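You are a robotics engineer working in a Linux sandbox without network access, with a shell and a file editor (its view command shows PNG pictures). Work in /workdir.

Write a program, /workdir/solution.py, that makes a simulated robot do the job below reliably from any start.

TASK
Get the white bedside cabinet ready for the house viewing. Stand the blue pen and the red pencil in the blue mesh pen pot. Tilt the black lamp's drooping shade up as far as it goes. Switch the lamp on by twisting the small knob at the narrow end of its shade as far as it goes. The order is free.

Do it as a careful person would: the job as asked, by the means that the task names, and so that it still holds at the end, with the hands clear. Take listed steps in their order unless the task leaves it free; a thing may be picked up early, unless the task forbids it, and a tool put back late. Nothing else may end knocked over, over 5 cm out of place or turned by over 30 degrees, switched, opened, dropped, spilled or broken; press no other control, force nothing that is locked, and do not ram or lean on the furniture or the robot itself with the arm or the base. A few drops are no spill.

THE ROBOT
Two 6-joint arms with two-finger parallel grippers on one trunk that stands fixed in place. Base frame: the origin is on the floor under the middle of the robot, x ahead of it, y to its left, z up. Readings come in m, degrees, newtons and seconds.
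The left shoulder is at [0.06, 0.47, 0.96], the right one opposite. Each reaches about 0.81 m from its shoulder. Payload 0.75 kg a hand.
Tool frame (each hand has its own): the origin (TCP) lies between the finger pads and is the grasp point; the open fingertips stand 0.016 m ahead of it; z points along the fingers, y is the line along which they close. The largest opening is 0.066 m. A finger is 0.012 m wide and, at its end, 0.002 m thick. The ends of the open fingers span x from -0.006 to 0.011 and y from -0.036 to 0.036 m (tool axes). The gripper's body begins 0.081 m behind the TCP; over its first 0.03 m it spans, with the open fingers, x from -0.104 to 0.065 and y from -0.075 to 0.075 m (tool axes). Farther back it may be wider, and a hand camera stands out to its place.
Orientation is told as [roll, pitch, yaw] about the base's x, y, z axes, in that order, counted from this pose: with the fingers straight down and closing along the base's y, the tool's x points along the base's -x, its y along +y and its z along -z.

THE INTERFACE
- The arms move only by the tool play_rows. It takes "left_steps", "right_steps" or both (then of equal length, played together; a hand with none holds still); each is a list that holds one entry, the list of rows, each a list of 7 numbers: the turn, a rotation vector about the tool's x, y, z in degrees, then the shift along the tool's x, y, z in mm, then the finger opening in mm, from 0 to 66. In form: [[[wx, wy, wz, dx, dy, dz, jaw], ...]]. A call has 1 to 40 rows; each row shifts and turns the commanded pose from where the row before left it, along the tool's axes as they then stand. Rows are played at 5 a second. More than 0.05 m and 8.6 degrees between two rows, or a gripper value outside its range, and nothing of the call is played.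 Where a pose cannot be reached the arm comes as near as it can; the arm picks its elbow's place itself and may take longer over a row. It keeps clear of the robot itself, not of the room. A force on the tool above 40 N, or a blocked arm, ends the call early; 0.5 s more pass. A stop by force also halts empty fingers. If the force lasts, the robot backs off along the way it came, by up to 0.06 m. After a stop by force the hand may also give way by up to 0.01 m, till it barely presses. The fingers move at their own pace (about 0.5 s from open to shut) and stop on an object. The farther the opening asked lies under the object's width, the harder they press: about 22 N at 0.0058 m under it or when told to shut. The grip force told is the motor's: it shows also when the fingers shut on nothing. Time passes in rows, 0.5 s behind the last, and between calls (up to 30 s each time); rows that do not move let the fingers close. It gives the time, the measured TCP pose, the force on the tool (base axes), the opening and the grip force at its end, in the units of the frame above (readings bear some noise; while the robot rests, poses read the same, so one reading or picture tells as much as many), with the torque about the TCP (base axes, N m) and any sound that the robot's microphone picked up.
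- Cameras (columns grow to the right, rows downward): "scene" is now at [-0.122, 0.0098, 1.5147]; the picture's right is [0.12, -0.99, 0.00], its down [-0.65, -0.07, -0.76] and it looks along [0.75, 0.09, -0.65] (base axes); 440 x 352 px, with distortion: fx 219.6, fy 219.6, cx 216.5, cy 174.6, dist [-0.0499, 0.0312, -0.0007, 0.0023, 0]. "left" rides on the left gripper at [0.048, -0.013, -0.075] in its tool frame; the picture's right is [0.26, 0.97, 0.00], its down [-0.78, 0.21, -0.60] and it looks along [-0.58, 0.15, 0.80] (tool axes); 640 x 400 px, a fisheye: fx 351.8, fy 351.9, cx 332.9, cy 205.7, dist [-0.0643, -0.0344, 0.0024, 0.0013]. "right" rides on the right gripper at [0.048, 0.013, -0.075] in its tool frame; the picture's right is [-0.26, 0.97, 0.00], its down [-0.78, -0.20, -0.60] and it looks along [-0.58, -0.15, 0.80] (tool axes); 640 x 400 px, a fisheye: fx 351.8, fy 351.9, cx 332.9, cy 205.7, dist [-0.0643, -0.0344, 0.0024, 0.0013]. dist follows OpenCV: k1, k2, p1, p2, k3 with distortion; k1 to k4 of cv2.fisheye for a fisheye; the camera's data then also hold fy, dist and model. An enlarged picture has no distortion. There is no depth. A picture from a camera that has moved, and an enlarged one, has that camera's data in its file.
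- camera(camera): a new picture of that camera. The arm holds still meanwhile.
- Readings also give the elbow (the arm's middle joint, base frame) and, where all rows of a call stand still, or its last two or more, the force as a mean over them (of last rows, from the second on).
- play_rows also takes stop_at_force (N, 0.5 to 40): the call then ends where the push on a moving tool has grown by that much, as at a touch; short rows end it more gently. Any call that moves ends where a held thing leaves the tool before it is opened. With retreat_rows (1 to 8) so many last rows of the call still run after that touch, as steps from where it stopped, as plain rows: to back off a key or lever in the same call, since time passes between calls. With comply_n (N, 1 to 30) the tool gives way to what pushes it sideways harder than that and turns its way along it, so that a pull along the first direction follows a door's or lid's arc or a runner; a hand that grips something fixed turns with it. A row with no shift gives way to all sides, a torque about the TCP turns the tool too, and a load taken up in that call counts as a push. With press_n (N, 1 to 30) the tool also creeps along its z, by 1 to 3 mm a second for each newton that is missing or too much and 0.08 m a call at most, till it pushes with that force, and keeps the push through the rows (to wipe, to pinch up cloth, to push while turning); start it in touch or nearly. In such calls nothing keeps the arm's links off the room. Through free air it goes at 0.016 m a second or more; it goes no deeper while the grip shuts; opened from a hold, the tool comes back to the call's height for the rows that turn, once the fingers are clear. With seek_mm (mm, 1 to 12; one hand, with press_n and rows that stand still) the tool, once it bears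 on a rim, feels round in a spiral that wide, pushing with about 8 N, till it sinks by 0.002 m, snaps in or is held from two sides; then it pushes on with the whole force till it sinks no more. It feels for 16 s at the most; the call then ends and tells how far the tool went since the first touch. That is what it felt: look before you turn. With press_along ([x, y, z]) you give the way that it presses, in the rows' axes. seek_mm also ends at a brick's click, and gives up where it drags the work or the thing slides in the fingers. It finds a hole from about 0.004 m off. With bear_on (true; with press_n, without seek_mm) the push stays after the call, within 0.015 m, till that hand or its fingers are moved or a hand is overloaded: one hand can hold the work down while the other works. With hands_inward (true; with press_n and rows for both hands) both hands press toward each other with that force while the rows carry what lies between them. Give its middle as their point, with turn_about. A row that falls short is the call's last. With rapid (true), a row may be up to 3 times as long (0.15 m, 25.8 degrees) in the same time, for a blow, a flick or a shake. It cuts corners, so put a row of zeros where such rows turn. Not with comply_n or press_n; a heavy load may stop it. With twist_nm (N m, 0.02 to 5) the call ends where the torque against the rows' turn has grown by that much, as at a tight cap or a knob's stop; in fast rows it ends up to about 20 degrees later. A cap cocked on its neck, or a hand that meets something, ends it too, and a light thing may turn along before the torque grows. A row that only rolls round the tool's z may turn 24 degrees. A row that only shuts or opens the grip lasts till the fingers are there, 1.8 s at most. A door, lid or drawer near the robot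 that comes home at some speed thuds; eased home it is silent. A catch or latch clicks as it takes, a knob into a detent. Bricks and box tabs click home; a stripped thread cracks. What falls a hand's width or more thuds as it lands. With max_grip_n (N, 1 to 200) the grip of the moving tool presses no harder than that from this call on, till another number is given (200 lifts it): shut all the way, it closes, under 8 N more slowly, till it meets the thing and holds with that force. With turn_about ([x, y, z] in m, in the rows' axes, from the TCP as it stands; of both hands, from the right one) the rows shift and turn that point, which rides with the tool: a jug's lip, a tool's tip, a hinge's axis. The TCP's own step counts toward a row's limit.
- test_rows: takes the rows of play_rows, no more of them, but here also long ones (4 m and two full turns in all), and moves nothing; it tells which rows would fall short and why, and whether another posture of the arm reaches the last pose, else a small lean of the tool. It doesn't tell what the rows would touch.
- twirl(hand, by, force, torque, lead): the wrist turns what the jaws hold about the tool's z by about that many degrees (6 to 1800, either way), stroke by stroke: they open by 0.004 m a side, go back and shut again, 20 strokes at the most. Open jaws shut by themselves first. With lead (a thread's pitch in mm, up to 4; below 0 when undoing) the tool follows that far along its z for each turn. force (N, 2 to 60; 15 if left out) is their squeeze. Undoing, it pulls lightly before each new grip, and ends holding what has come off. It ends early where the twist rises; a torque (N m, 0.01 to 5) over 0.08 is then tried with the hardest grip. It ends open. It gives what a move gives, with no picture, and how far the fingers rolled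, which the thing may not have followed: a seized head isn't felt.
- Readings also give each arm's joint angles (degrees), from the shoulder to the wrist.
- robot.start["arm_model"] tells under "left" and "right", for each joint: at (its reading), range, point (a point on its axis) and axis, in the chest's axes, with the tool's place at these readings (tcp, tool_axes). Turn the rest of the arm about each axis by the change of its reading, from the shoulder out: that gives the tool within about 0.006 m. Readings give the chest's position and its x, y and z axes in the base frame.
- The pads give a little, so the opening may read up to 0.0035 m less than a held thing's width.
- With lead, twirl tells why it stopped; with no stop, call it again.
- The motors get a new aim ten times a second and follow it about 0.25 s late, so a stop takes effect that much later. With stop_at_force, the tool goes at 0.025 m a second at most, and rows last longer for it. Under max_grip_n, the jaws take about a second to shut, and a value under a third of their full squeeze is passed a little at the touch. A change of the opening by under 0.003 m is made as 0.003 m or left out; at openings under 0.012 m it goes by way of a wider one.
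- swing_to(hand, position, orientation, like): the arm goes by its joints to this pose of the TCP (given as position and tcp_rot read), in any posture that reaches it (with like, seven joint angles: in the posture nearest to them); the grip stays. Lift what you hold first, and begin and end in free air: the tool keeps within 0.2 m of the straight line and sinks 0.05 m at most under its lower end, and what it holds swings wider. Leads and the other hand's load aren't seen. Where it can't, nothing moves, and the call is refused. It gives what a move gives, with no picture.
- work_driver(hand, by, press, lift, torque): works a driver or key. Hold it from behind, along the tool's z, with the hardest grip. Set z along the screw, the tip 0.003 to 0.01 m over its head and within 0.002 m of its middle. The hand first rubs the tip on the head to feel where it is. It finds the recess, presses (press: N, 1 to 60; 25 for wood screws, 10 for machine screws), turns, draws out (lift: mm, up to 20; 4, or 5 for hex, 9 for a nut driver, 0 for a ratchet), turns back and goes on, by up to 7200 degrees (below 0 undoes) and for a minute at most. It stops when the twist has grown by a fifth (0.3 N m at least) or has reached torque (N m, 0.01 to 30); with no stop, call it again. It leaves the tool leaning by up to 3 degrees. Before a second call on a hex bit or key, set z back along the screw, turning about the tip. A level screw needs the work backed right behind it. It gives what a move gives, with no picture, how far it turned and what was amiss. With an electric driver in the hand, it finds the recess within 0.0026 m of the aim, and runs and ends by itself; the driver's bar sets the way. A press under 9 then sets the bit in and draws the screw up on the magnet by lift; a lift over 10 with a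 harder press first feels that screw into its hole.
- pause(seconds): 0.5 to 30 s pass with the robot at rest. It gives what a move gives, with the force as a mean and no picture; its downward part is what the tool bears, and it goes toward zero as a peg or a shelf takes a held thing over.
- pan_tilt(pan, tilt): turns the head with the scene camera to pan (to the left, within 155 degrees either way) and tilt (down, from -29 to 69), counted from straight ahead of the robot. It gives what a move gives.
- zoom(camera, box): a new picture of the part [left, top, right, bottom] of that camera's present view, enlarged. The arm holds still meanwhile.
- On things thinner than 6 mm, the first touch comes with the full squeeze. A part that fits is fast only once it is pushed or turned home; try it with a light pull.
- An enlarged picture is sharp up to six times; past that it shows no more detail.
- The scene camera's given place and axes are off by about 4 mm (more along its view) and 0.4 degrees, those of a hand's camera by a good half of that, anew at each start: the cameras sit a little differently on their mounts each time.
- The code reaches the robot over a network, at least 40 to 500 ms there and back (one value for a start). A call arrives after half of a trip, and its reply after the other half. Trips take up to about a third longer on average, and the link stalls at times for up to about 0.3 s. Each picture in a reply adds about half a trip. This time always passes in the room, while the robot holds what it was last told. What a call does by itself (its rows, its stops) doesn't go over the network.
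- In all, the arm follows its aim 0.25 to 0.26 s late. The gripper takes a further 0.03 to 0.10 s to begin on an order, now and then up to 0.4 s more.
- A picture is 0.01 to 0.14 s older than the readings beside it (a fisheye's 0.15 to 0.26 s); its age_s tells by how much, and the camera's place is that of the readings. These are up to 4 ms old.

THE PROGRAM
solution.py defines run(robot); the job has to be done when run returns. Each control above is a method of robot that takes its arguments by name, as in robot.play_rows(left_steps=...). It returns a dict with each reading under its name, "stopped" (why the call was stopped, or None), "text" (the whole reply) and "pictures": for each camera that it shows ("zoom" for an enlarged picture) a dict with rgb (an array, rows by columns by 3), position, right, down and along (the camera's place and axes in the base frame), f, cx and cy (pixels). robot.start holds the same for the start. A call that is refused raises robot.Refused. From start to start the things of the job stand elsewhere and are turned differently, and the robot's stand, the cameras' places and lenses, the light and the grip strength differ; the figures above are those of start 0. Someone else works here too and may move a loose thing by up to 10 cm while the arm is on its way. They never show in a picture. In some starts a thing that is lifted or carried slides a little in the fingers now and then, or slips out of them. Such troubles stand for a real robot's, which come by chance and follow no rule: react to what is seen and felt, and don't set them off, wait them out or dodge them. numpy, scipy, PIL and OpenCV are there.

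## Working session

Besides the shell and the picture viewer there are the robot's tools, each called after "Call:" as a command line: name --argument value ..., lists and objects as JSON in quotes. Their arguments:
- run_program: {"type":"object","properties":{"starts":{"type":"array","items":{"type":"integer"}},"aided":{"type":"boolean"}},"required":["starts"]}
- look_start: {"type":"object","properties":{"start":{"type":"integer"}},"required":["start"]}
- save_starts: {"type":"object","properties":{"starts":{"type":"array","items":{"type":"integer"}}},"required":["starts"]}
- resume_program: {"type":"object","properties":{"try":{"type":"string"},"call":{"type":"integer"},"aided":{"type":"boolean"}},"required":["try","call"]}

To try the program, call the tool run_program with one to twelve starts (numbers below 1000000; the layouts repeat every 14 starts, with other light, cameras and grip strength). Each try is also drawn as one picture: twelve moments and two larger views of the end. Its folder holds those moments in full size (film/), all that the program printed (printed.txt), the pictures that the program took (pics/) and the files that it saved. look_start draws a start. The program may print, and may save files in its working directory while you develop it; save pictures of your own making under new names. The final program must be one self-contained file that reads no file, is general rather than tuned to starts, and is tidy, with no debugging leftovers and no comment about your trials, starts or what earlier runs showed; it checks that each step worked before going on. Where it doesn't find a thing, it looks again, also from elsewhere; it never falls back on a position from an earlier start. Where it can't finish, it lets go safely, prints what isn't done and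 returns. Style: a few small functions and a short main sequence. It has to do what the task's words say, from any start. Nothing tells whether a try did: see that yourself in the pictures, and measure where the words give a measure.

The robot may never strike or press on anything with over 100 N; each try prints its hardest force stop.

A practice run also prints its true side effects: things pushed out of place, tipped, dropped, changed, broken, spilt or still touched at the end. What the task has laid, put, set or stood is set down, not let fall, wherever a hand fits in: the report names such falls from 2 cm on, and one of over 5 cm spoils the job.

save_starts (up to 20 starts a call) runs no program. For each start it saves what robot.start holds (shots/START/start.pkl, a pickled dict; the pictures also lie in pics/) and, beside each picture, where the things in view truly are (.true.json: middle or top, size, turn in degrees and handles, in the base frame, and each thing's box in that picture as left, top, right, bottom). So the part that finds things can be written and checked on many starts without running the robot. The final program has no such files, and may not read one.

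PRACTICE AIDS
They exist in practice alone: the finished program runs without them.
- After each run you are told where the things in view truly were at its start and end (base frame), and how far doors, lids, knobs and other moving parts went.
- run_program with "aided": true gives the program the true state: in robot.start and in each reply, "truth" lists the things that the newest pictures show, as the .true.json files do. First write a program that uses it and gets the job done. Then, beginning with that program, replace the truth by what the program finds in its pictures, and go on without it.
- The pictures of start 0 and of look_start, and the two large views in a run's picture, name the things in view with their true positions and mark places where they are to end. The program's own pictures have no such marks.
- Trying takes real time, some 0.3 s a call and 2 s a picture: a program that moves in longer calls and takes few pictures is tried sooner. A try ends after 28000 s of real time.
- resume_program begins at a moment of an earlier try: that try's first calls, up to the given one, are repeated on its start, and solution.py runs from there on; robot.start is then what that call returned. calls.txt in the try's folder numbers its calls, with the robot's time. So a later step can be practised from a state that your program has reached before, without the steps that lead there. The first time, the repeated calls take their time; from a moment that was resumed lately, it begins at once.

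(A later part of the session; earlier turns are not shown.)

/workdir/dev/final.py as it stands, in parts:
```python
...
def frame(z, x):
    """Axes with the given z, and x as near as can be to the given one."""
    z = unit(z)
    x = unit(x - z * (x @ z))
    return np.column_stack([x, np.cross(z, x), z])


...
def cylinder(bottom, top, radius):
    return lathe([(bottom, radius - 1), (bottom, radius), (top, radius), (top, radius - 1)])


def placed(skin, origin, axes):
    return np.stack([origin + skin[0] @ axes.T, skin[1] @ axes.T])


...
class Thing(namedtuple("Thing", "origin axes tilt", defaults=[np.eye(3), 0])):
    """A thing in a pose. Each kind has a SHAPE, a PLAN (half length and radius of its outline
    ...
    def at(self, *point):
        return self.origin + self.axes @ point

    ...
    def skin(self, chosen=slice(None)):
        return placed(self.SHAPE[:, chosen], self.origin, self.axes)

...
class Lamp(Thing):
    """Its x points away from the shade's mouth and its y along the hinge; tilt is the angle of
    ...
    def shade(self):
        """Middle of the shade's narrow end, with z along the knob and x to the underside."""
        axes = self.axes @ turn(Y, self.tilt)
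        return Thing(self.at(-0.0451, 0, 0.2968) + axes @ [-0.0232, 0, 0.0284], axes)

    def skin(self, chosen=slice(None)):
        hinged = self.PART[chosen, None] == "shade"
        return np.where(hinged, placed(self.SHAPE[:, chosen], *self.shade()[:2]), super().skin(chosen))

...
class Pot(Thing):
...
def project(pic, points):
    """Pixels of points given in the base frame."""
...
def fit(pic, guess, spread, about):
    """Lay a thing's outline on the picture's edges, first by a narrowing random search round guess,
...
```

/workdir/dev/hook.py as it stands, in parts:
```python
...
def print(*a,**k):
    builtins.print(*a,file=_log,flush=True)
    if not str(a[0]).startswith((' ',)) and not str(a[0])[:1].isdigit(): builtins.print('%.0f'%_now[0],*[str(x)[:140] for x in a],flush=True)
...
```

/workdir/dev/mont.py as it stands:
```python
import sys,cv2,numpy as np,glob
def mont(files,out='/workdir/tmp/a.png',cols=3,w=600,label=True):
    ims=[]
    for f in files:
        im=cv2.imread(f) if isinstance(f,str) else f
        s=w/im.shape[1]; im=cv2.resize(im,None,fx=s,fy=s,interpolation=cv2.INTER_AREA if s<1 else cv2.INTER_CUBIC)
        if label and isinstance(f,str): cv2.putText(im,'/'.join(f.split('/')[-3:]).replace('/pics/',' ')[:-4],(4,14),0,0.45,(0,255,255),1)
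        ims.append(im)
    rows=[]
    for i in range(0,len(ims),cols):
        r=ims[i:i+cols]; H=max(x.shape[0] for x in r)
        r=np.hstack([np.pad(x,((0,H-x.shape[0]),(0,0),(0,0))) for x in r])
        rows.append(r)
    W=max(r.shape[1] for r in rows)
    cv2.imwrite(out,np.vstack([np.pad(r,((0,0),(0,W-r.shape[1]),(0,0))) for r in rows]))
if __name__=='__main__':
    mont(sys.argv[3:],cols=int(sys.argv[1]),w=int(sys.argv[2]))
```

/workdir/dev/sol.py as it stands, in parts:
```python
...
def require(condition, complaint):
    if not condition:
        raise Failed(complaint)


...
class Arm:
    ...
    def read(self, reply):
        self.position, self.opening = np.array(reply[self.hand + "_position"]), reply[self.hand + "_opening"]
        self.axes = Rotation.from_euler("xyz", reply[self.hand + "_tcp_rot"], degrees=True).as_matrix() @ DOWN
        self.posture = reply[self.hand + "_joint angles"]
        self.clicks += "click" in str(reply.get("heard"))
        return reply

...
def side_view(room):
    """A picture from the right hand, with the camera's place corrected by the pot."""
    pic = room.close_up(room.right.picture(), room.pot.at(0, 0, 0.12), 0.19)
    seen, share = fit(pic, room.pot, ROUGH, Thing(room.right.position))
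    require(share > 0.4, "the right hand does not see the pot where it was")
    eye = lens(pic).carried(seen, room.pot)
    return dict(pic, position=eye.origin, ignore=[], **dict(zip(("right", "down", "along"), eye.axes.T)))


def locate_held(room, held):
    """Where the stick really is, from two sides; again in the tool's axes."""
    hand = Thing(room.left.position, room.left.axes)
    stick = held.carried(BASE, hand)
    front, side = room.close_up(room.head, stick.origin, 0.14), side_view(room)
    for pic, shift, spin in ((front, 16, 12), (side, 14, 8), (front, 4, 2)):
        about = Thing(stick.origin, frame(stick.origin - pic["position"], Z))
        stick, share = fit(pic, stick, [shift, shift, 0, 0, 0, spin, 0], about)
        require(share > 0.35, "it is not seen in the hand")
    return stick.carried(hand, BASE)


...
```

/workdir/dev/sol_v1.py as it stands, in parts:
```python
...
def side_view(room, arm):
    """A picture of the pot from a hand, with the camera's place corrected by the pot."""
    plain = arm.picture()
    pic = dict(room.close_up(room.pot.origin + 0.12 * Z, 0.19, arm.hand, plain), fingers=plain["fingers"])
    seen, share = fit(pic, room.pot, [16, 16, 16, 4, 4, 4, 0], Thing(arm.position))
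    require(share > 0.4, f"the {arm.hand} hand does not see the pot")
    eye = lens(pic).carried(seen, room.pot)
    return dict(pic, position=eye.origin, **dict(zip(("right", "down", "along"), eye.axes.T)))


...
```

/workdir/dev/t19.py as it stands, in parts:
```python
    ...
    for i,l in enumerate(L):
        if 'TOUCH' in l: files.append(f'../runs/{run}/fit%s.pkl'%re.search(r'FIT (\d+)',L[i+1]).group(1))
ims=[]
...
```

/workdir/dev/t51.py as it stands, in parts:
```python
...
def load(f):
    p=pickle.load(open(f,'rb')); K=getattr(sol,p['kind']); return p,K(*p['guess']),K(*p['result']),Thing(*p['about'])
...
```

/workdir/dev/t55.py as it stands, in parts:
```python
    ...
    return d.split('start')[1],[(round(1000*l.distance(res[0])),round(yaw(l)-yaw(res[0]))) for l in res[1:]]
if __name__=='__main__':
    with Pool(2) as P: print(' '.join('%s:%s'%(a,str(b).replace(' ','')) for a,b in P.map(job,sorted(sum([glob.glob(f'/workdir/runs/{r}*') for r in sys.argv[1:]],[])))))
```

```bash
cd /workdir/runs/042_start217; grep -n -E "FIT .* (Pencil|Pot)|FAILED|CHOOSE|T pencil|T pen pot|pick_up:7" log.txt | awk -F: '$1>195 && $1<480' | cut -c1-170 | grep -v "share 0.9" | head -75
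```

```text
201:  FIT 46 Pencil share 0.71 at [0.3721 0.1651 0.7303] moved mm [-0.5 -2.  -0.1] rot [ 0.7  2.8 -0.3] z [0.253 0.968 0.007]
202:238.3 l grip:540<pick_up:774 [0.3594 0.1287 0.7403] lag [ 1.8 -1.8  8.3] [-0.4 -0.5 -0. ] F [3.1, -5.0, -0.2] o 0.0156 q [57, 53, 73, -21, 76, 142]  
203:242.0 l press:544<pick_up:775 [0.3596 0.1288 0.7402] lag [ 1.6 -1.9  8.4] [-0.4 -0.3  0.1] F [-0.7, -0.5, 10.3] o 0.016 q [58, 53, 73, -21, 76, 142]  
204:242.8 l relax:550<pick_up:776 [0.3582 0.1298 0.7404] lag [ 1.4 -1.   7.8] [-0.4 -0.3  0. ] F [4.2, -6.2, -0.7] o 0.0156 q [58, 53, 74, -21, 76, 142]  
205:243.9 l grip:540<pick_up:777 [0.3578 0.1302 0.7403] lag [ 1.8 -1.4  7.9] [-0.4 -0.5  0.1] F [2.3, -3.3, 0.8] o 0.0054 q [58, 53, 74, -21, 76, 142]  
206:     T pencil [0.358, 0.166, 0.724] None -99.0 37
208:     T pencil [0.347, 0.142, 0.766] None -100.0 39
210:     T pencil [0.351, 0.134, 0.781] None -100.0 38
211:  CHOOSE (-75,) cost 27.8 gaps [-0.     0.006  0.012] joints [[-23, 32, 79, -64, 47, -91], [-23, 34, 82, -68, 45, -84], [-26, 46, 82, -66, 37, -80]]
213:     T pencil [0.509, 0.129, 0.948] None -35.0 88
215:     T pencil [0.51, 0.129, 0.949] None -36.0 88
217:     T pencil [0.514, 0.127, 0.956] None -33.0 88
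219:  FIT 48 Pot share 0.87 at [0.4842 0.1364 0.7094] moved mm [ -8.3  -2.1 -14.1] rot [-2.2 -0.1  1.3] z [0.004 0.039 0.999]
220:  FIT 49 Pencil share 0.36 at [0.5067 0.1308 0.9482] moved mm [-3.8  4.9 -3.4] rot [-0.5 -0.1  0.5] z [-0.027  0.077 -0.997]
221:  FIT 50 Pencil share 0.51 at [0.5114 0.1272 0.9446] moved mm [ 4.7 -3.6 -3.6] rot [ 2.   2.7 -0.2] z [-0.075  0.111 -0.991]
222:  FIT 51 Pencil share 0.32 at [0.5116 0.1313 0.9457] moved mm [0.2 4.1 1.1] rot [-1.6 -0.3  1.4] z [-0.072  0.081 -0.994]
223:  FAILED: it is not seen in the hand
227:     T pencil [0.349, 0.138, 0.779] None -100.0 39
229:     T pencil [0.349, 0.137, 0.779] None -100.0 39
231:     T pencil [0.353, 0.134, 0.784] None -100.0 38
233:     T pencil [0.359, 0.168, 0.738] None -100.0 38
235:     T pencil [0.358, 0.17, 0.725] None -100.0 38
237:     T pencil [0.357, 0.172, 0.725] None -100.0 39
239:     T pencil [0.356, 0.172, 0.724] None -100.0 36
252:  FIT 55 Pencil share 1.00 at [0.3599 0.1732 0.724 ] moved mm [-0.1 -0.8 -0. ] rot [-0.   0.  -0.1] z [ 0.175  0.985 -0.001]
253:  FIT 56 Pot share 0.89 at [0.4927 0.1384 0.7233] moved mm [0.2 0.  3.3] rot [-0.1  0.3  0. ] z [0.005 0.001 1.   ]
254:  FIT 57 Pencil share 1.00 at [0.3599 0.1732 0.7241] moved mm [-0.1 -0.8  0.1] rot [-0.   0.  -0.1] z [ 0.175  0.985 -0.   ]
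256:  CHOOSE ((0.28, -0.18, 0.97), 180) cost 0.3 gaps [0.1] joints [[53, 14, 107, 5, 24, -23]]
261:  FIT 59 Pot share 0.87 at [0.483  0.1341 0.7109] moved mm [-9.5 -4.3 -9.1] rot [-2.7  0.2  0. ] z [0.004 0.048 0.999]
263:  CHOOSE (-1, 62, 0) cost 0.1 gaps [0.108 0.097 0.066 0.035] joints [[-18, 29, 108, -40, 46, 111], [-21, 34, 108, -45, 41, 115], [-24, 40, 108, -50, 36, 118], [-26, 4
267:  FIT 61 Pot share 0.85 at [0.4827 0.1337 0.7109] moved mm [-9.9 -4.7 -9.1] rot [-2.8  0.1  0. ] z [0.002 0.05  0.999]
273:  FIT 63 Pencil share 1.00 at [0.3461 0.1671 0.723 ] moved mm [ 2.8 -2.8  0.6] rot [-0.6 -0.1 -0.2] z [0.273 0.96  0.062]
279:338.8 l grip:540<pick_up:774 [0.3557 0.2095 0.7371] lag [ 2.  -2.   8.2] [-0.6 -0.6  0.1] F [6.0, -4.0, -4.9] o 0.0164 q [30, 34, 116, 46, 34, -115]  
280:342.5 l press:544<pick_up:775 [0.3564 0.2079 0.7369] lag [ 1.3 -0.4  8.4] [ 0.  -0.2  0.2] F [-1.2, 3.6, 12.9] o 0.0156 q [30, 34, 116, 47, 34, -117]  
281:343.4 l relax:550<pick_up:776 [0.3552 0.209  0.7373] lag [ 1.2 -1.1  7.6] [-0.3 -0.5 -0.1] F [6.4, -4.7, -4.0] o 0.0168 q [30, 34, 116, 46, 34, -116]  
282:344.4 l grip:540<pick_up:777 [0.3547 0.2098 0.737 ] lag [ 1.7 -1.9  7.9] [-0.5 -0.5 -0.1] F [10.0, -5.1, -0.1] o 0.006 q [30, 34, 116, 46, 34, -116]  
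283:     T pencil [0.352, 0.173, 0.725] None -99.0 57
285:     T pencil [0.354, 0.203, 0.775] None -100.0 59
287:     T pencil [0.359, 0.201, 0.788] None -99.0 58
288:  CHOOSE (-75,) cost 29.5 gaps [-0.     0.006  0.012] joints [[-23, 32, 79, -64, 47, -91], [-23, 34, 82, -68, 45, -85], [-26, 46, 82, -66, 37, -80]]
290:     T pencil [0.508, 0.132, 0.957] None 145.0 83
292:     T pencil [0.509, 0.132, 0.958] None 145.0 83
294:     T pencil [0.514, 0.129, 0.966] None 147.0 84
295:     T pencil [0.514, 0.128, 0.966] None 147.0 84
297:  FIT 66 Pot share 0.86 at [0.484  0.136  0.7094] moved mm [ -8.6  -2.5 -14. ] rot [-2.5 -0.   1.5] z [0.004 0.044 0.999]
298:  FIT 67 Pencil share 0.33 at [0.517  0.133  0.9614] moved mm [5.5 6.5 7.6] rot [-0.4 -0.1  0.3] z [ 0.024 -0.078  0.997]
299:  FAILED: it is not seen in the hand
302:     T pencil [0.515, 0.128, 0.967] None 147.0 84
304:     T pencil [0.356, 0.204, 0.786] None -99.0 57
306:     T pencil [0.356, 0.203, 0.785] None -100.0 56
308:     T pencil [0.359, 0.201, 0.787] None -100.0 56
310:     T pencil [0.346, 0.177, 0.739] None -100.0 56
312:     T pencil [0.353, 0.171, 0.741] None -99.0 55
314:     T pencil [0.352, 0.172, 0.727] None -99.0 55
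316:     T pencil [0.351, 0.174, 0.726] None -99.0 55
318:     T pencil [0.351, 0.174, 0.724] None -99.0 54
329:  FIT 70 Pot share 0.89 at [0.4926 0.1384 0.7234] moved mm [ 0.  -0.   3.4] rot [-0.   0.3  0. ] z [0.005 0.    1.   ]
330:  FIT 71 Pencil share 1.00 at [0.3541 0.1751 0.7237] moved mm [ 0.1 -0.9 -0.3] rot [-0.1  0.   0.3] z [ 0.168  0.986 -0.002]
332:  FIT 73 Pencil share 1.00 at [0.3541 0.1751 0.7237] moved mm [ 0.1 -0.9 -0.3] rot [-0.1  0.   0.3] z [ 0.168  0.986 -0.002]
334:  CHOOSE ((0.28, -0.18, 0.97), 180) cost 0.3 gaps [0.1] joints [[53, 14, 107, 5, 24, -22]]
338:  FIT 74 Pot share 0.89 at [0.4926 0.1384 0.7234] moved mm [ 0.1 -0.   3.4] rot [-0.   0.3  0. ] z [0.005 0.    1.   ]
339:  FIT 75 Pot share 0.85 at [0.4829 0.1341 0.7111] moved mm [-9.7 -4.3 -8.9] rot [-2.8  0.3  0. ] z [0.005 0.049 0.999]
341:  CHOOSE (1, 62, 0) cost 0.1 gaps [0.047 0.071 0.066 0.035] joints [[-61, 60, 50, 17, 92, -144], [-60, 61, 57, 17, 85, -145], [-59, 62, 61, 18, 79, -146], [-58, 63, 6
345:  FIT 76 Pot share 0.40 at [0.4931 0.1388 0.7228] moved mm [0.5 0.4 2.8] rot [0.  0.2 0. ] z [ 0.003 -0.001  1.   ]
346:  FIT 77 Pot share 0.42 at [0.4934 0.1388 0.7225] moved mm [ 3.4 -3.2  2.5] rot [0.1 0.2 0. ] z [ 0.003 -0.002  1.   ]
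349:  FIT 79 Pencil share 1.00 at [0.3616 0.1792 0.7298] moved mm [7.5 4.1 1.1] rot [ 0.7  0.  -3.9] z [0.235 0.972 0.009]
356:  FIT 80 Pencil share 1.00 at [0.3601 0.1761 0.7296] moved mm [-1.5 -3.1 -0.2] rot [-0.2  0.1 -0.3] z [0.241 0.971 0.005]
365:453.0 l grip:540<pick_up:774 [0.3497 0.1347 0.7405] lag [ 1.9 -2.1  8.3] [-0.4 -0.5 -0. ] F [5.0, -7.7, -1.9] o 0.0158 q [58, 51, 78, -21, 74, 144]  
366:456.6 l press:544<pick_up:775 [0.3499 0.1347 0.7405] lag [ 1.7 -2.1  8.3] [-0.6 -0.4  0. ] F [-3.5, 4.0, 10.8] o 0.0162 q [58, 51, 78, -21, 74, 144]  
367:457.5 l relax:550<pick_up:776 [0.3487 0.136  0.7409] lag [ 1.2 -1.3  7.6] [-0.4 -0.3 -0.1] F [2.7, -5.5, -0.6] o 0.0158 q [58, 51, 78, -21, 74, 144]  
368:458.6 l grip:540<pick_up:777 [0.3482 0.1364 0.7408] lag [ 1.7 -1.7  7.7] [-0.4 -0.5  0.1] F [2.5, -3.4, -0.3] o 0.006 q [58, 51, 78, -21, 74, 144]  
369:     T pencil [0.349, 0.174, 0.725] None -99.0 54
371:     T pencil [0.337, 0.152, 0.764] None -99.0 56
373:     T pencil [0.341, 0.14, 0.786] None -99.0 54
374:  CHOOSE (-75,) cost 28.7 gaps [-0.     0.006  0.012] joints [[-24, 32, 79, -63, 47, -92], [-23, 34, 82, -67, 45, -86], [-26, 46, 82, -65, 37, -82]]
```

```bash
cd /workdir/runs/042_start217; sed -n 374,410p log.txt | grep -E "FIT" | cut -c1-150; python /workdir/dev/mont.py 3 560 fit49.png fit50.png fit67.png; cd /workdir/dev; cat > t57.py <<'E'
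import glob,re,collections
# shares of the held-stick fits, by pot position
res=collections.defaultdict(list)
for f in sorted(glob.glob('/workdir/runs/0[2-4]*/log.txt')):
    L=open(f).read().split('\n')
    for l in L:
        m=re.match(r'  FIT \d+ (Pen|Pencil) share ([\d.]+) at \[ *([\d.-]+) +([\d.-]+) +([\d.-]+)',l)
        if m and float(m[5])>.83: res[(m[1],round(float(m[3])/.03)*3,round(float(m[4])/.03)*3)].append(float(m[2]))
for k,v in sorted(res.items()):
    if min(v)<.55: print(k,len(v),sorted(v)[:8])
E
python t57.py
```

```text
  FIT 82 Pot share 0.92 at [0.4925 0.1384 0.7235] moved mm [-0.1 -0.   3.5] rot [-0.   0.3  0. ] z [0.005 0.    1.   ]
  FIT 83 Pot share 0.87 at [0.4842 0.1358 0.7091] moved mm [ -8.3  -2.6 -14.4] rot [-2.9 -0.1  1.4] z [0.002 0.052 0.999]
  FIT 84 Pencil share 0.37 at [0.5174 0.1313 0.9576] moved mm [6.3 5.3 8.3] rot [-0.8 -0.1  0.7] z [-0.028  0.07  -0.997]
  FIT 85 Pencil share 0.50 at [0.5154 0.1322 0.9403] moved mm [ -1.9   0.9 -17.4] rot [ 1.7  2.2 -0.1] z [-0.067  0.099 -0.993]
  FIT 86 Pencil share 0.39 at [0.5145 0.1321 0.9392] moved mm [-0.9 -0.1 -1.1] rot [-1.4 -0.3  1.2] z [-0.064  0.073 -0.995]
  FIT 87 Pot share 0.90 at [0.4927 0.1385 0.7233] moved mm [0.2 0.1 3.3] rot [-0.   0.3  0. ] z [0.005 0.    1.   ]
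  FIT 88 Pot share 0.86 at [0.4843 0.1363 0.7092] moved mm [ -8.4  -2.1 -14.1] rot [-2.1 -0.3  1.4] z [-0.     0.037  0.999]
  FIT 89 Pencil share 0.50 at [0.5074 0.131  0.9208] moved mm [-1.   0.5 -1. ] rot [-0.1 -0.   0.1] z [-0.027  0.087 -0.996]
  FIT 90 Pencil share 0.64 at [0.5113 0.1319 0.9436] moved mm [ 3.9  0.9 22.7] rot [ 0.7  1.  -0.2] z [-0.045  0.1   -0.994]
  FIT 91 Pencil share 0.48 at [0.5101 0.1294 0.9417] moved mm [-1.2 -2.5 -1.9] rot [-0.8 -0.1  0.7] z [-0.043  0.086 -0.995]
  FIT 92 Pot share 0.90 at [0.4927 0.1385 0.7233] moved mm [-0.  -0.   3.3] rot [-0.   0.3  0. ] z [0.005 0.    1.   ]
  FIT 93 Pot share 0.86 at [0.484  0.1358 0.7093] moved mm [ -8.6  -2.7 -14. ] rot [-2.7 -0.   1.4] z [0.004 0.047 0.999]
  FIT 94 Pencil share 0.59 at [0.5087 0.1285 0.9221] moved mm [-0.   0.6  0.1] rot [ 0.1  0.  -0.1] z [-0.03   0.087 -0.996]
  FIT 95 Pencil share 0.74 at [0.5094 0.1284 0.9242] moved mm [ 0.6 -0.2  2.1] rot [ 0.5  0.6 -0.1] z [-0.041  0.095 -0.995]
  FIT 96 Pencil share 0.57 at [0.5084 0.1284 0.9232] moved mm [-1.   0.  -1.1] rot [-0.5 -0.1  0.5] z [-0.04   0.086 -0.995]
('Pen', 39, 27) 57 [0.39, 0.42, 0.52, 0.54, 0.54, 0.54, 0.54, 0.54]
('Pen', 39, 30) 27 [0.51, 0.58, 0.61, 0.63, 0.64, 0.64, 0.65, 0.65]
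('Pen', 39, 33) 4 [0.42, 0.49, 0.51, 0.58]
('Pen', 42, 27) 6 [0.53, 0.58, 0.59, 0.61, 0.75, 0.79]
('Pen', 42, 30) 10 [0.54, 0.57, 0.59, 0.62, 0.71, 0.73, 0.74, 0.75]
('Pen', 42, 33) 12 [0.53, 0.54, 0.55, 0.57, 0.57, 0.58, 0.63, 0.64]
('Pen', 45, 12) 2 [0.42, 0.82]
('Pen', 48, 12) 60 [0.39, 0.45, 0.52, 0.56, 0.56, 0.57, 0.58, 0.59]
('Pencil', 51, 12) 63 [0.32, 0.33, 0.36, 0.37, 0.37, 0.37, 0.39, 0.39]
('Pencil', 57, 27) 40 [0.35, 0.36, 0.38, 0.39, 0.43, 0.45, 0.45, 0.49]
('Pencil', 57, 30) 16 [0.35, 0.45, 0.46, 0.47, 0.47, 0.48, 0.5, 0.54]
```

View /workdir/tmp/a.png

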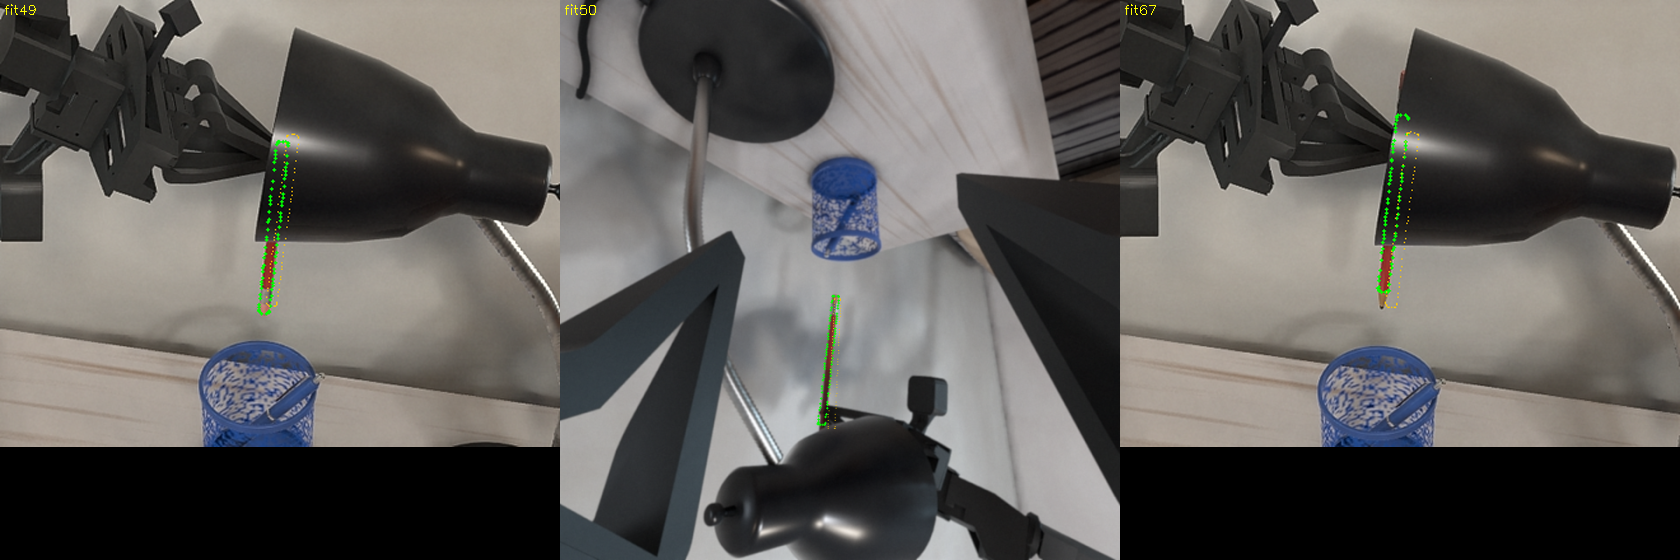

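```bash
cd /workdir/dev; cat > t58.py <<'E'
import pickle,glob,sys,re,numpy as np
from final import *
K=dict(Pen=Pen,Pencil=Pencil)
rows=[]
for run in sorted(glob.glob('/workdir/runs/0[2-4]*/log.txt')):
    if int(run.split('/')[3][:3])<26: continue
    lamp=None
    for l in open(run):
        m=re.match(r'  FIT (\d+) (\w+) share ([\d.]+) at \[ *([\d.-]+) +([\d.-]+) +([\d.-]+)',l)
        if not m: continue
        f=run.replace('log.txt','fit%s.pkl'%m[1])
        if m[2]=='Lamp': 
            d=pickle.load(open(f,'rb'))
            if d['spread'][3]==.3: lamp=Lamp(*d['result'])
        elif m[2] in K and float(m[6])>.83 and float(m[3])<.52 and lamp:
            d=pickle.load(open(f,'rb')); k=K[m[2]]
            hull=placed(Lamp.PARTS[2],*lamp.shade()[:2])[0]
            t,s=fit(dict(d['pic'],ignore=[hull]),k(*d['guess']),d['spread'],Thing(*d['about']))
            o=k(*d['result']); low=lambda q:min((q.at(0,0,z) for z in q.ENDS),key=lambda p:p[2])
            print(f[14:],m[2],'spread',d['spread'][0],'share %.2f -> %.2f'%(d['share'],s),'low end moved',((low(t)-low(o))*1000).round(0))
E
python t58.py
```

```text
027_start137/fit48.pkl Pen spread 16 share 0.39 -> 0.39 low end moved [-0.  0. -0.]
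027_start137/fit50.pkl Pen spread 4 share 0.42 -> 0.40 low end moved [0. 0. 0.]
027_start138/fit52.pkl Pencil spread 16 share 0.43 -> 0.43 low end moved [ 0. -0.  0.]
027_start138/fit54.pkl Pencil spread 4 share 0.50 -> 0.50 low end moved [ 0. -0.  0.]
027_start138/fit57.pkl Pencil spread 16 share 0.48 -> 0.47 low end moved [ 0. -0.  0.]
027_start138/fit59.pkl Pencil spread 4 share 0.35 -> 0.35 low end moved [-0.  0. -0.]
028_start141/fit23.pkl Pen spread 4 share 0.42 -> 0.41 low end moved [-0.  0. -0.]
028_start147/fit49.pkl Pencil spread 16 share 0.37 -> 0.96 low end moved [-0. -0. -0.]
028_start147/fit51.pkl Pencil spread 4 share 0.37 -> 0.93 low end moved [-0. -0. -0.]
028_start152/fit48.pkl Pencil spread 16 share 0.45 -> 0.45 low end moved [-0.  0. -0.]
028_start152/fit50.pkl Pencil spread 4 share 0.51 -> 0.51 low end moved [0. 0. 0.]
028_start152/fit53.pkl Pencil spread 16 share 0.50 -> 0.50 low end moved [0. 0. 0.]
040_start203/fit29.pkl Pen spread 16 share 0.42 -> 0.98 low end moved [28. -8. 30.]
040_start203/fit31.pkl Pen spread 4 share 0.39 -> 0.98 low end moved [ 0. -0. -0.]
040_start203/fit65.pkl Pencil spread 16 share 0.39 -> 1.00 low end moved [10. -1. 12.]
040_start203/fit67.pkl Pencil spread 4 share 0.39 -> 0.84 low end moved [-0.  0. -0.]
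040_start203/fit70.pkl Pencil spread 16 share 0.48 -> 0.88 low end moved [ 0. -0.  0.]
040_start203/fit72.pkl Pencil spread 4 share 0.46 -> 1.00 low end moved [ 0. -0.  0.]
040_start208/fit74.pkl Pencil spread 16 share 0.47 -> 0.48 low end moved [-0.  0. -0.]
040_start208/fit79.pkl Pencil spread 16 share 0.46 -> 0.47 low end moved [ 0. -0. -0.]
040_start211/fit37.pkl Pen spread 4 share 0.51 -> 0.51 low end moved [-0. -0. -0.]
042_start217/fit23.pkl Pen spread 4 share 0.45 -> 0.96 low end moved [-0.  0.  0.]
042_start217/fit49.pkl Pencil spread 16 share 0.36 -> 1.00 low end moved [11.  0. 12.]
042_start217/fit50.pkl Pencil spread 14 share 0.51 -> 0.64 low end moved [ 2. -1. -0.]
042_start217/fit51.pkl Pencil spread 4 share 0.32 -> 0.73 low end moved [ 0. -0.  0.]
042_start217/fit67.pkl Pencil spread 16 share 0.33 -> 1.00 low end moved [-0. -0. -0.]
042_start217/fit84.pkl Pencil spread 16 share 0.37 -> 1.00 low end moved [ 0. -0.  0.]
042_start217/fit85.pkl Pencil spread 14 share 0.50 -> 0.61 low end moved [ 3. -1. 25.]
042_start217/fit86.pkl Pencil spread 4 share 0.39 -> 0.83 low end moved [0. 0. 0.]
042_start217/fit89.pkl Pencil spread 16 share 0.50 -> 1.00 low end moved [11.  0. 12.]
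042_start217/fit91.pkl Pencil spread 4 share 0.48 -> 1.00 low end moved [-0.  0. -0.]
042_start222/fit48.pkl Pencil spread 16 share 0.47 -> 0.46 low end moved [-0.  0.  0.]
042_start222/fit53.pkl Pencil spread 16 share 0.50 -> 0.50 low end moved [ 0. -0. -0.]
042_start222/fit55.pkl Pencil spread 4 share 0.45 -> 0.45 low end moved [ 0. -0.  0.]
```

```bash
cd /workdir/runs; grep -B6 -A2 "FIT 29 Pen" 040_start203/log.txt | grep -E "T pen \[|FIT" | cut -c1-150; grep -B6 "FIT 85 Penc" 042_start217/log.txt | grep -E "T pencil \[|FIT" | cut -c1-150;  python /workdir/dev/mont.py 3 560 040_start203/fit29.png 027_start138/fit59.png 027_start137/fit48.png 028_start141/fit23.png 042_start222/fit55.png 042_start217/fit85.png
```

```text
     T pen [0.484, 0.124, 0.937] None 105.0 84
  FIT 27 Pot share 0.88 at [0.4932 0.1355 0.7199] moved mm [-0.8 -0.2 -0.1] rot [0.1 0.1 0. ] z [ 0.001 -0.002  1.   ]
     T pen [0.485, 0.124, 0.937] None 105.0 84
  FIT 28 Pot share 0.87 at [0.487  0.1358 0.7064] moved mm [ -6.2   0.3 -13.5] rot [-2.5  0.4  1.3] z [0.007 0.041 0.999]
  FIT 29 Pen share 0.42 at [0.4564 0.1245 0.9284] moved mm [-24.4   2.  -27. ] rot [ 5.   0.8 -4.4] z [ 0.021  0.165 -0.986]
  FIT 30 Pen share 0.88 at [0.4817 0.1138 0.9583] moved mm [ 25.3 -10.7  29.8] rot [-0. -0.  0.] z [ 0.022  0.165 -0.986]
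  FIT 31 Pen share 0.39 at [0.4825 0.1202 0.9602] moved mm [0.8 6.4 2. ] rot [-1.5 -0.2  1.3] z [ 0.022  0.14  -0.99 ]
     T pencil [0.513, 0.127, 0.953] None -28.0 91
  FIT 82 Pot share 0.92 at [0.4925 0.1384 0.7235] moved mm [-0.1 -0.   3.5] rot [-0.   0.3  0. ] z [0.005 0.    1.   ]
     T pencil [0.514, 0.127, 0.954] None -28.0 91
  FIT 83 Pot share 0.87 at [0.4842 0.1358 0.7091] moved mm [ -8.3  -2.6 -14.4] rot [-2.9 -0.1  1.4] z [0.002 0.052 0.999]
  FIT 84 Pencil share 0.37 at [0.5174 0.1313 0.9576] moved mm [6.3 5.3 8.3] rot [-0.8 -0.1  0.7] z [-0.028  0.07  -0.997]
  FIT 85 Pencil share 0.50 at [0.5154 0.1322 0.9403] moved mm [ -1.9   0.9 -17.4] rot [ 1.7  2.2 -0.1] z [-0.067  0.099 -0.993]
```

View /workdir/tmp/a.png

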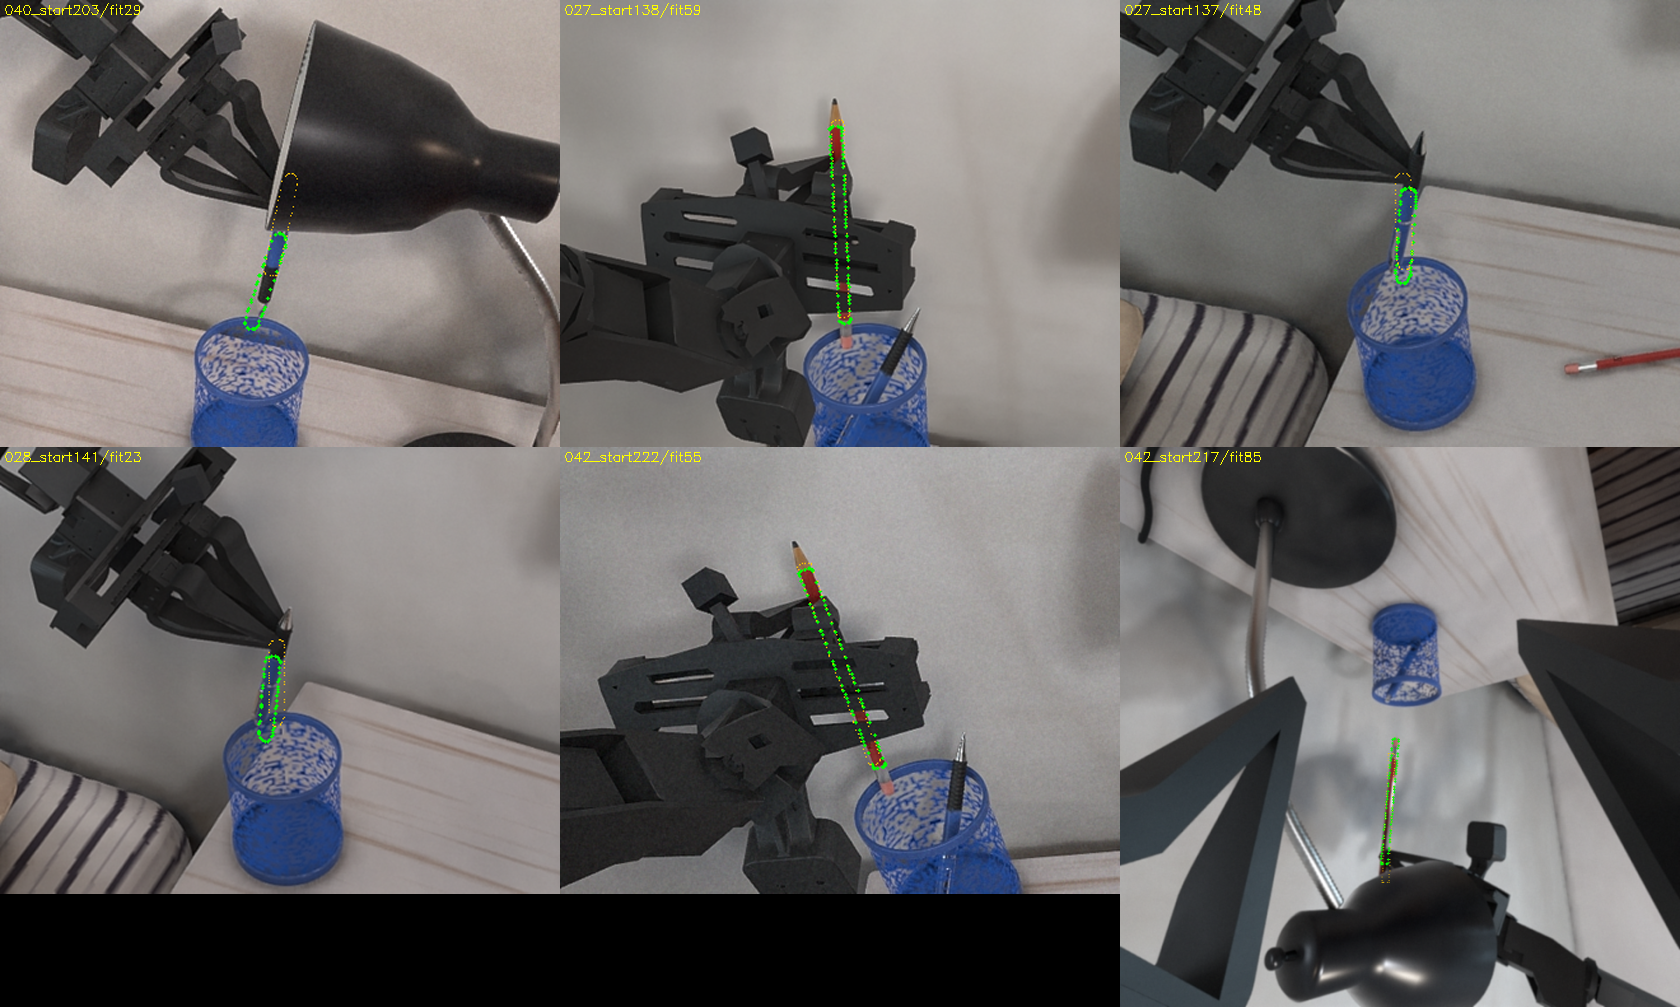

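```bash
cd /workdir/runs; grep -B1 "FAILED: it is not seen in the hand" */log.txt | grep FIT | cut -c1-140; cd /workdir/dev; cat > t59.py <<'E'
# scores when the guess is deliberately wrong: stick shifted 5 cm sideways or turned 45 deg about the fingers
import pickle,glob,re,numpy as np
from final import *
K=dict(Pen=Pen,Pencil=Pencil); out={}
for run in sorted(glob.glob('/workdir/runs/042*/log.txt')):
    for l in open(run):
        m=re.match(r'  FIT (\d+) (Pen|Pencil) share ([\d.]+) at \[ *([\d.-]+) +([\d.-]+) +([\d.-]+)',l)
        if not m or float(m[6])<.83: continue
        d=pickle.load(open(run.replace('log.txt','fit%s.pkl'%m[1]),'rb'))
        if d['spread'][0]==4: continue
        k=K[m[2]]; r=k(*d['result']); pic=dict(d['pic'])
        # paint the stick out of the picture
        mask=np.zeros(pic['rgb'].shape[:2],np.uint8); cv2.fillConvexPoly(mask,cv2.convexHull(project(pic,r.skin()[0]).astype(np.int32)),1)
        mask=cv2.dilate(mask,np.ones((13,13),np.uint8)); pic['rgb']=np.where(mask[...,None]>0,np.uint8(140),pic['rgb'])
        out.setdefault((m[2],d['spread'][0]),[]).append(round(fit(pic,k(*d['guess']),d['spread'],Thing(*d['about']))[1],2))
for k,v in out.items(): print(k,[float(x) for x in sorted(v)[::-1][:10]],len(v))
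E
python t59.py
```

```text
027_start138/log.txt-  FIT 59 Pencil share 0.35 at [0.5711 0.286  0.9135] moved mm [-2.2 -0.4 -2.8] rot [-0.7 -0.3  0.6] z [ 0.117 -0.001  0
042_start217/log.txt-  FIT 51 Pencil share 0.32 at [0.5116 0.1313 0.9457] moved mm [0.2 4.1 1.1] rot [-1.6 -0.3  1.4] z [-0.072  0.081 -0.99
042_start217/log.txt-  FIT 67 Pencil share 0.33 at [0.517  0.133  0.9614] moved mm [5.5 6.5 7.6] rot [-0.4 -0.1  0.3] z [ 0.024 -0.078  0.99
('Pen', 16) [0.46, 0.44, 0.42, 0.4, 0.39, 0.39, 0.39, 0.37, 0.37, 0.34] 24
('Pen', 14) [0.44, 0.43, 0.4, 0.38, 0.37, 0.35, 0.34, 0.34, 0.31, 0.27] 24
('Pencil', 16) [0.24, 0.23, 0.22, 0.21, 0.2, 0.2, 0.2, 0.2, 0.19, 0.18] 27
('Pencil', 14) [0.19, 0.19, 0.18, 0.18, 0.17, 0.16, 0.16, 0.15, 0.15, 0.14] 26
```

```bash
cd /workdir/dev; cat > t60.py <<'E'
import pickle,glob,re,sys,numpy as np
from final import *
from multiprocessing import Pool
K=dict(Pen=Pen,Pencil=Pencil); jobs=[]
for run in sorted(glob.glob('/workdir/runs/04[02]*/log.txt')+glob.glob('/workdir/runs/02[78]*/log.txt')):
    lamp=pot=None; T={}; seq=[]
    for l in open(run):
        m=re.match(r'     T (pen|pencil|pen pot) (\[.*\])',l)
        if m: T[m[1]]=np.array(eval(m[2]))
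        m=re.match(r'  FIT (\d+) (\w+) share ([\d.]+) at \[ *([\d.-]+) +([\d.-]+) +([\d.-]+)',l)
        if not m: continue
        f=run.replace('log.txt','fit%s.pkl'%m[1])
        if m[2] in('Lamp','Pot'):
            d=pickle.load(open(f,'rb'))
            if d['spread'][3]==.3 and d['share']>.55:
                if m[2]=='Lamp': lamp=d['result']
                else: pot=d['result']
            seq=[]
        elif float(m[6])>.83:
            seq.append(f)
            if len(seq)==2: jobs.append((m[2],seq[:2],lamp,pot,T[m[2].lower()],T['pen pot']))
def one(j):
    kind,fs,lamp,pot,truth,tp=j; k=K[kind]; lamp=Lamp(*lamp); pot=Pot(*pot)
    a,b=(pickle.load(open(f,'rb')) for f in fs); res=[]
    shade=placed(Lamp.PARTS[2],*lamp.shade()[:2])[0]
    for ign in ([],[shade],[shade,placed(cylinder(0,100,43),*pot[:2])[0]]):
        stick=k(*a['guess']); sh=[]
        for pic,shift,spin in ((a['pic'],16,12),(b['pic'],14,8),(a['pic'],4,2)):
            about=Thing(stick.origin,frame(stick.origin-pic['position'],Z))
            stick,s=fit(dict(pic,ignore=ign),stick,[shift,shift,0,0,0,spin,0],about); sh.append(s)
        mid=stick.at(0,0,sum(k.ENDS)/2); low=min((stick.at(0,0,z) for z in k.ENDS),key=lambda p:p[2])
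        res.append([*((mid-pot.at(0,0,.049))-(truth-tp))*1000,min(sh),*low*1000])
    return kind,fs[0][14:],np.array(res)
if __name__=='__main__':
    R=Pool(2).map(one,jobs); pickle.dump(R,open('/workdir/tmp/t60.pkl','wb'))
    for kind in K:
        A=np.array([r[2] for r in R if r[0]==kind]); print(kind,len(A))
        for i,n in enumerate(['plain','shade','shade+pot']):
            e=A[:,i,:3]; print('  ',n,'mean',e.mean(0).round(1),'sd',e.std(0).round(1),'max',np.abs(e-e.mean(0)).max(0).round(0),'lowest shares',np.sort(A[:,i,3])[:6].round(2))
    for r in R:
        if np.abs(r[2][2,4:]-r[2][0,4:]).max()>4: print(r[0],r[1],r[2][[0,2],:4].round(1).tolist(),'low diff',(r[2][2,4:]-r[2][0,4:]).round(0))
E
OMP_NUM_THREADS=1 OPENBLAS_NUM_THREADS=1 python t60.py
```

```text
Pen 70
   plain mean [-2.  -0.6 -0.9] sd [2.2 1.1 1.9] max [7. 3. 4.] lowest shares [0.39 0.39 0.42 0.45 0.52 0.53]
   shade mean [-2.1 -0.6 -1. ] sd [2.2 1.1 1.9] max [7. 3. 4.] lowest shares [0.36 0.45 0.52 0.52 0.53 0.54]
   shade+pot mean [-2.2 -0.6 -1.1] sd [1.8 1.  1.9] max [5. 3. 5.] lowest shares [0.59 0.64 0.65 0.65 0.66 0.67]
Pencil 76
   plain mean [-2.4 -0.8 -0.8] sd [3.1 1.5 5.9] max [13.  4. 14.] lowest shares [0.33 0.35 0.36 0.37 0.39 0.43]
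   shade mean [-2.  -0.8 -0.3] sd [2.8 1.5 5.6] max [13.  5. 14.] lowest shares [0.35 0.43 0.45 0.46 0.46 0.47]
   shade+pot mean [-1.8 -0.7 -0.2] sd [3.5 1.7 5.3] max [13.  6.  9.] lowest shares [0.38 0.4  0.43 0.45 0.46 0.46]
Pen 027_start137/fit48.pkl [[-0.7, -1.9, 2.5, 0.4], [-2.0, -0.3, -2.6, 0.8]] low diff [ 0.  9. -4.]
Pencil 027_start137/fit75.pkl [[-3.8, -1.7, -6.9, 0.8], [0.2, -0.8, -3.8, 0.8]] low diff [4. 1. 3.]
Pencil 027_start139/fit60.pkl [[4.9, 3.0, -10.8, 0.6], [0.1, 1.7, -7.5, 0.7]] low diff [-5. -1.  3.]
Pen 028_start145/fit22.pkl [[0.9, 0.7, 1.4, 0.6], [-3.5, 0.4, -2.8, 0.7]] low diff [-4. -0. -4.]
Pencil 028_start150/fit50.pkl [[-2.5, 0.7, -0.6, 0.8], [5.2, 1.9, -6.5, 0.8]] low diff [ 8.  1. -6.]
Pencil 040_start203/fit65.pkl [[-6.3, 0.2, -13.2, 0.4], [-1.8, -1.6, 4.7, 0.9]] low diff [ 4. -2. 18.]
Pencil 040_start203/fit75.pkl [[-12.3, -1.5, -3.0, 0.6], [-1.5, -1.5, 6.1, 0.9]] low diff [11.  0.  9.]
Pencil 040_start204/fit91.pkl [[-0.5, -1.9, 7.0, 0.8], [-4.7, -2.1, 2.1, 0.8]] low diff [-4. -0. -5.]
Pencil 040_start204/fit96.pkl [[-1.1, -1.3, 7.6, 0.8], [-4.6, -1.8, 3.4, 0.9]] low diff [-3. -0. -4.]
Pencil 040_start206/fit66.pkl [[-1.3, -1.1, 6.1, 0.8], [2.7, 1.3, -4.9, 0.8]] low diff [  4.   2. -11.]
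Pencil 040_start208/fit74.pkl [[1.8, 0.9, 2.5, 0.5], [6.8, 3.2, -4.9, 0.5]] low diff [ 5.  2. -7.]
Pencil 040_start211/fit70.pkl [[3.2, 2.0, -1.1, 0.7], [-6.2, 1.2, -9.5, 0.8]] low diff [-9. -1. -8.]
Pencil 040_start211/fit75.pkl [[-2.3, 1.2, -10.3, 0.8], [10.6, 5.4, 4.3, 0.9]] low diff [13.  4. 15.]
Pencil 040_start211/fit80.pkl [[1.4, 2.3, -5.5, 0.8], [8.3, 4.0, 7.8, 0.8]] low diff [ 7.  2. 13.]
Pen 042_start216/fit40.pkl [[1.6, -0.6, 0.5, 0.7], [-2.2, -1.8, -1.9, 0.6]] low diff [-4. -3. -3.]
Pencil 042_start217/fit49.pkl [[-6.2, -1.2, -13.8, 0.3], [-2.7, -2.1, 4.7, 0.7]] low diff [ 5. -1. 18.]
Pencil 042_start217/fit84.pkl [[-6.4, -1.0, -14.7, 0.4], [-2.2, -2.0, 4.2, 0.6]] low diff [ 4. -1. 19.]
Pen 042_start218/fit40.pkl [[2.7, -0.5, 0.6, 0.6], [-2.1, -1.3, -3.4, 0.8]] low diff [-5. -1. -4.]
Pen 042_start221/fit27.pkl [[0.9, 0.1, 0.9, 0.7], [-3.7, -1.3, -2.4, 0.9]] low diff [-4. -1. -3.]
```

```bash
cd /workdir/dev; python - <<'E'
s=open('final.py').read()
def rep(old,new):
    global s
    assert s.count(old)==1,old; s=s.replace(old,new)
rep('''position=eye.origin, ignore=[], **dict''','''position=eye.origin, **dict''')
rep('''    for pic, shift, spin in ((front, 16, 12), (side, 14, 8), (front, 4, 2)):
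''','''    ignore = [placed(Lamp.PARTS[2], *room.lamp.shade()[:2])[0]]                 # the shade may hide it
    if isinstance(held, Pen):
        ignore.append(placed(cylinder(0, 100, 43), *room.pot[:2])[0])           # the pot is just as blue
    for pic, shift, spin in ((front, 16, 12), (side, 14, 8), (front, 4, 2)):
''')
rep('''        stick, share = fit(pic, stick, [shift, shift, 0, 0, 0, spin, 0], about)
        require(share > 0.35, "it is not seen in the hand")
''','''        stick, share = fit(dict(pic, ignore=ignore), stick, [shift, shift, 0, 0, 0, spin, 0], about)
        require(share > 0.3, "it is not seen in the hand")
''')
open('final.py','w').write(s)
E
awk 'length>120' final.py; cp final.py sol.py; cp final.py /workdir/solution.py; md5sum final.py; diff final_23of24.py final.py
```

```text
10f8af5f736c5b1566b5da1e3a63cb02  final.py
171c171
<     EMPTY, FILLED = cylinder(0, 100, 48), lathe([(0, 48), (130, 66), (160, 45)])       # room that it takes up
---
>     BULK = cylinder(0, 100, 48)                             # the room that it takes up
178a179
>     IN_POT = lathe([(0, 48), (115, 53), (142, 42)])         # the room that the pot takes up with it inside
184a186
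>     IN_POT = lathe([(0, 48), (130, 66), (160, 45)])
301c303,304
<         self.wall, self.lamp, self.pot, self.twisted, self.lifted = 0.6, None, None, False, set()
---
>         self.wall, self.lamp, self.pot = 0.6, None, None
>         self.twisted, self.lifted, self.potted, self.grasped_at = False, set(), set(), []
306c309,310
<         middle = project(view, centre)
---
>         corner = view["rgb"].shape[1::-1]
>         middle = np.clip(project(view, centre), 0, corner)
308c312
<         box = np.clip([middle - half, middle + half], 0, view["rgb"].shape[1::-1]).round().astype(int)
---
>         box = np.clip([middle - half, middle + half], 0, corner).round().astype(int)
312,313c316,318
<     def views(self, target=MIDDLE):
<         """The cabinet from the head and, for as long as more views are asked for, from the hands."""
---
>     def views(self):
>         """The cabinet from the head and, for as long as more views are asked for, from the hands:
>         first from above the pot, whose far side is hidden from the head."""
315,316c320,323
<         lookouts = (self.left, 0.44, 0.27, 1.12), (self.left, 0.3, 0.12, 1.08), (self.right, 0.3, -0.2, 1.05)
<         for arm, x, y, z in lookouts:
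---
>         lookouts = [(self.left, self.pot.origin, self.pot.origin + [0.06, 0.07, 0.36])] if self.pot else []
>         lookouts += [(self.left, self.MIDDLE, (0.44, 0.27, 1.12)), (self.left, self.MIDDLE, (0.3, 0.12, 1.08)),
>                      (self.right, self.MIDDLE, (0.3, -0.2, 1.05))]
>         for arm, target, (x, y, z) in lookouts:
376c383
<         bulk = placed(Pot.FILLED if kind in self.lifted else Pot.EMPTY, *pot[:2])[0]
---
>         bulk = placed(kind.IN_POT if kind in self.lifted else Pot.BULK, *pot[:2])[0]
380,381c387,389
<         beyond = sample(toned(pic, brightness), project(pic, np.array([stick.at(0, 0, z) for z in (-0.058, 0.058)])))
<         if beyond[0] < beyond[1]:                                   # the pen's black grip is next to its tip
---
>         across = np.array([[stick.at(0, y, z) for y in (-0.009, 0, 0.009)] for z in (-0.058, 0.058)])
>         darkness = sample(toned(pic, brightness), project(pic, across)) @ [1, -4, 1]
>         if darkness[0] > darkness[1]:       # the pen's grip, a black bar on a light ground, is next to its tip
720a729,735
> def grasp_dislike(room, stick, way, slope, lean):
>     """Best is a moderate slope, at an end that is clear of the cabinet's edge and has not been tried in vain."""
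>     place = grasp_pose(stick, 0, way, 90, 0)[0]
>     doubts = int(place[0] < room.wall - DEPTH) + sum(np.hypot(*(place - old)[:2]) < 0.025 for old in room.grasped_at)
>     return ((slope - 65) / 12) ** 2 + (lean / 5) ** 2 + 10 * doubts
> 
> 
738c753
<                        lambda way, slope, lean: ((slope - 65) / 12) ** 2 + (lean / 5) ** 2, floor=TOP - 0.035)
---
>                        partial(grasp_dislike, room, stick), floor=TOP - 0.035)
751a767
>     room.grasped_at.append(grasp_pose(stick, 0, *style)[0])
791c807
<     return dict(pic, position=eye.origin, ignore=[], **dict(zip(("right", "down", "along"), eye.axes.T)))
---
>     return dict(pic, position=eye.origin, **dict(zip(("right", "down", "along"), eye.axes.T)))
798a815,817
>     ignore = [placed(Lamp.PARTS[2], *room.lamp.shade()[:2])[0]]                 # the shade may hide it
>     if isinstance(held, Pen):
>         ignore.append(placed(cylinder(0, 100, 43), *room.pot[:2])[0])           # the pot is just as blue
801,802c820,821
<         stick, share = fit(pic, stick, [shift, shift, 0, 0, 0, spin, 0], about)
<         require(share > 0.35, "it is not seen in the hand")
---
>         stick, share = fit(dict(pic, ignore=ignore), stick, [shift, shift, 0, 0, 0, spin, 0], about)
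>         require(share > 0.3, "it is not seen in the hand")
853a873
>     room.potted.add(kind)
877,879c897,906
<     """The stick has been lifted, does not lie on the cabinet, and one of the cameras shows it in the pot."""
<     return (kind in room.lifted and not room.stick_in(kind, room.head)
<             and any(shows_in_pot(kind, room, view) for view in room.views(room.pot.origin)))
---
>     """The stick has been lifted, does not lie on the cabinet, and shows in the pot. The head cannot tell inside
>     the mesh from just behind it, so its view alone is enough only for a stick that was set down in the pot."""
>     shown = False
>     for view in room.views() if kind in room.lifted else []:
>         if room.stick_in(kind, view):
>             break
>         shown = shown or shows_in_pot(kind, room, view)
>         if shown and (kind in room.potted or view is not room.head):
>             return True
>     return False
```

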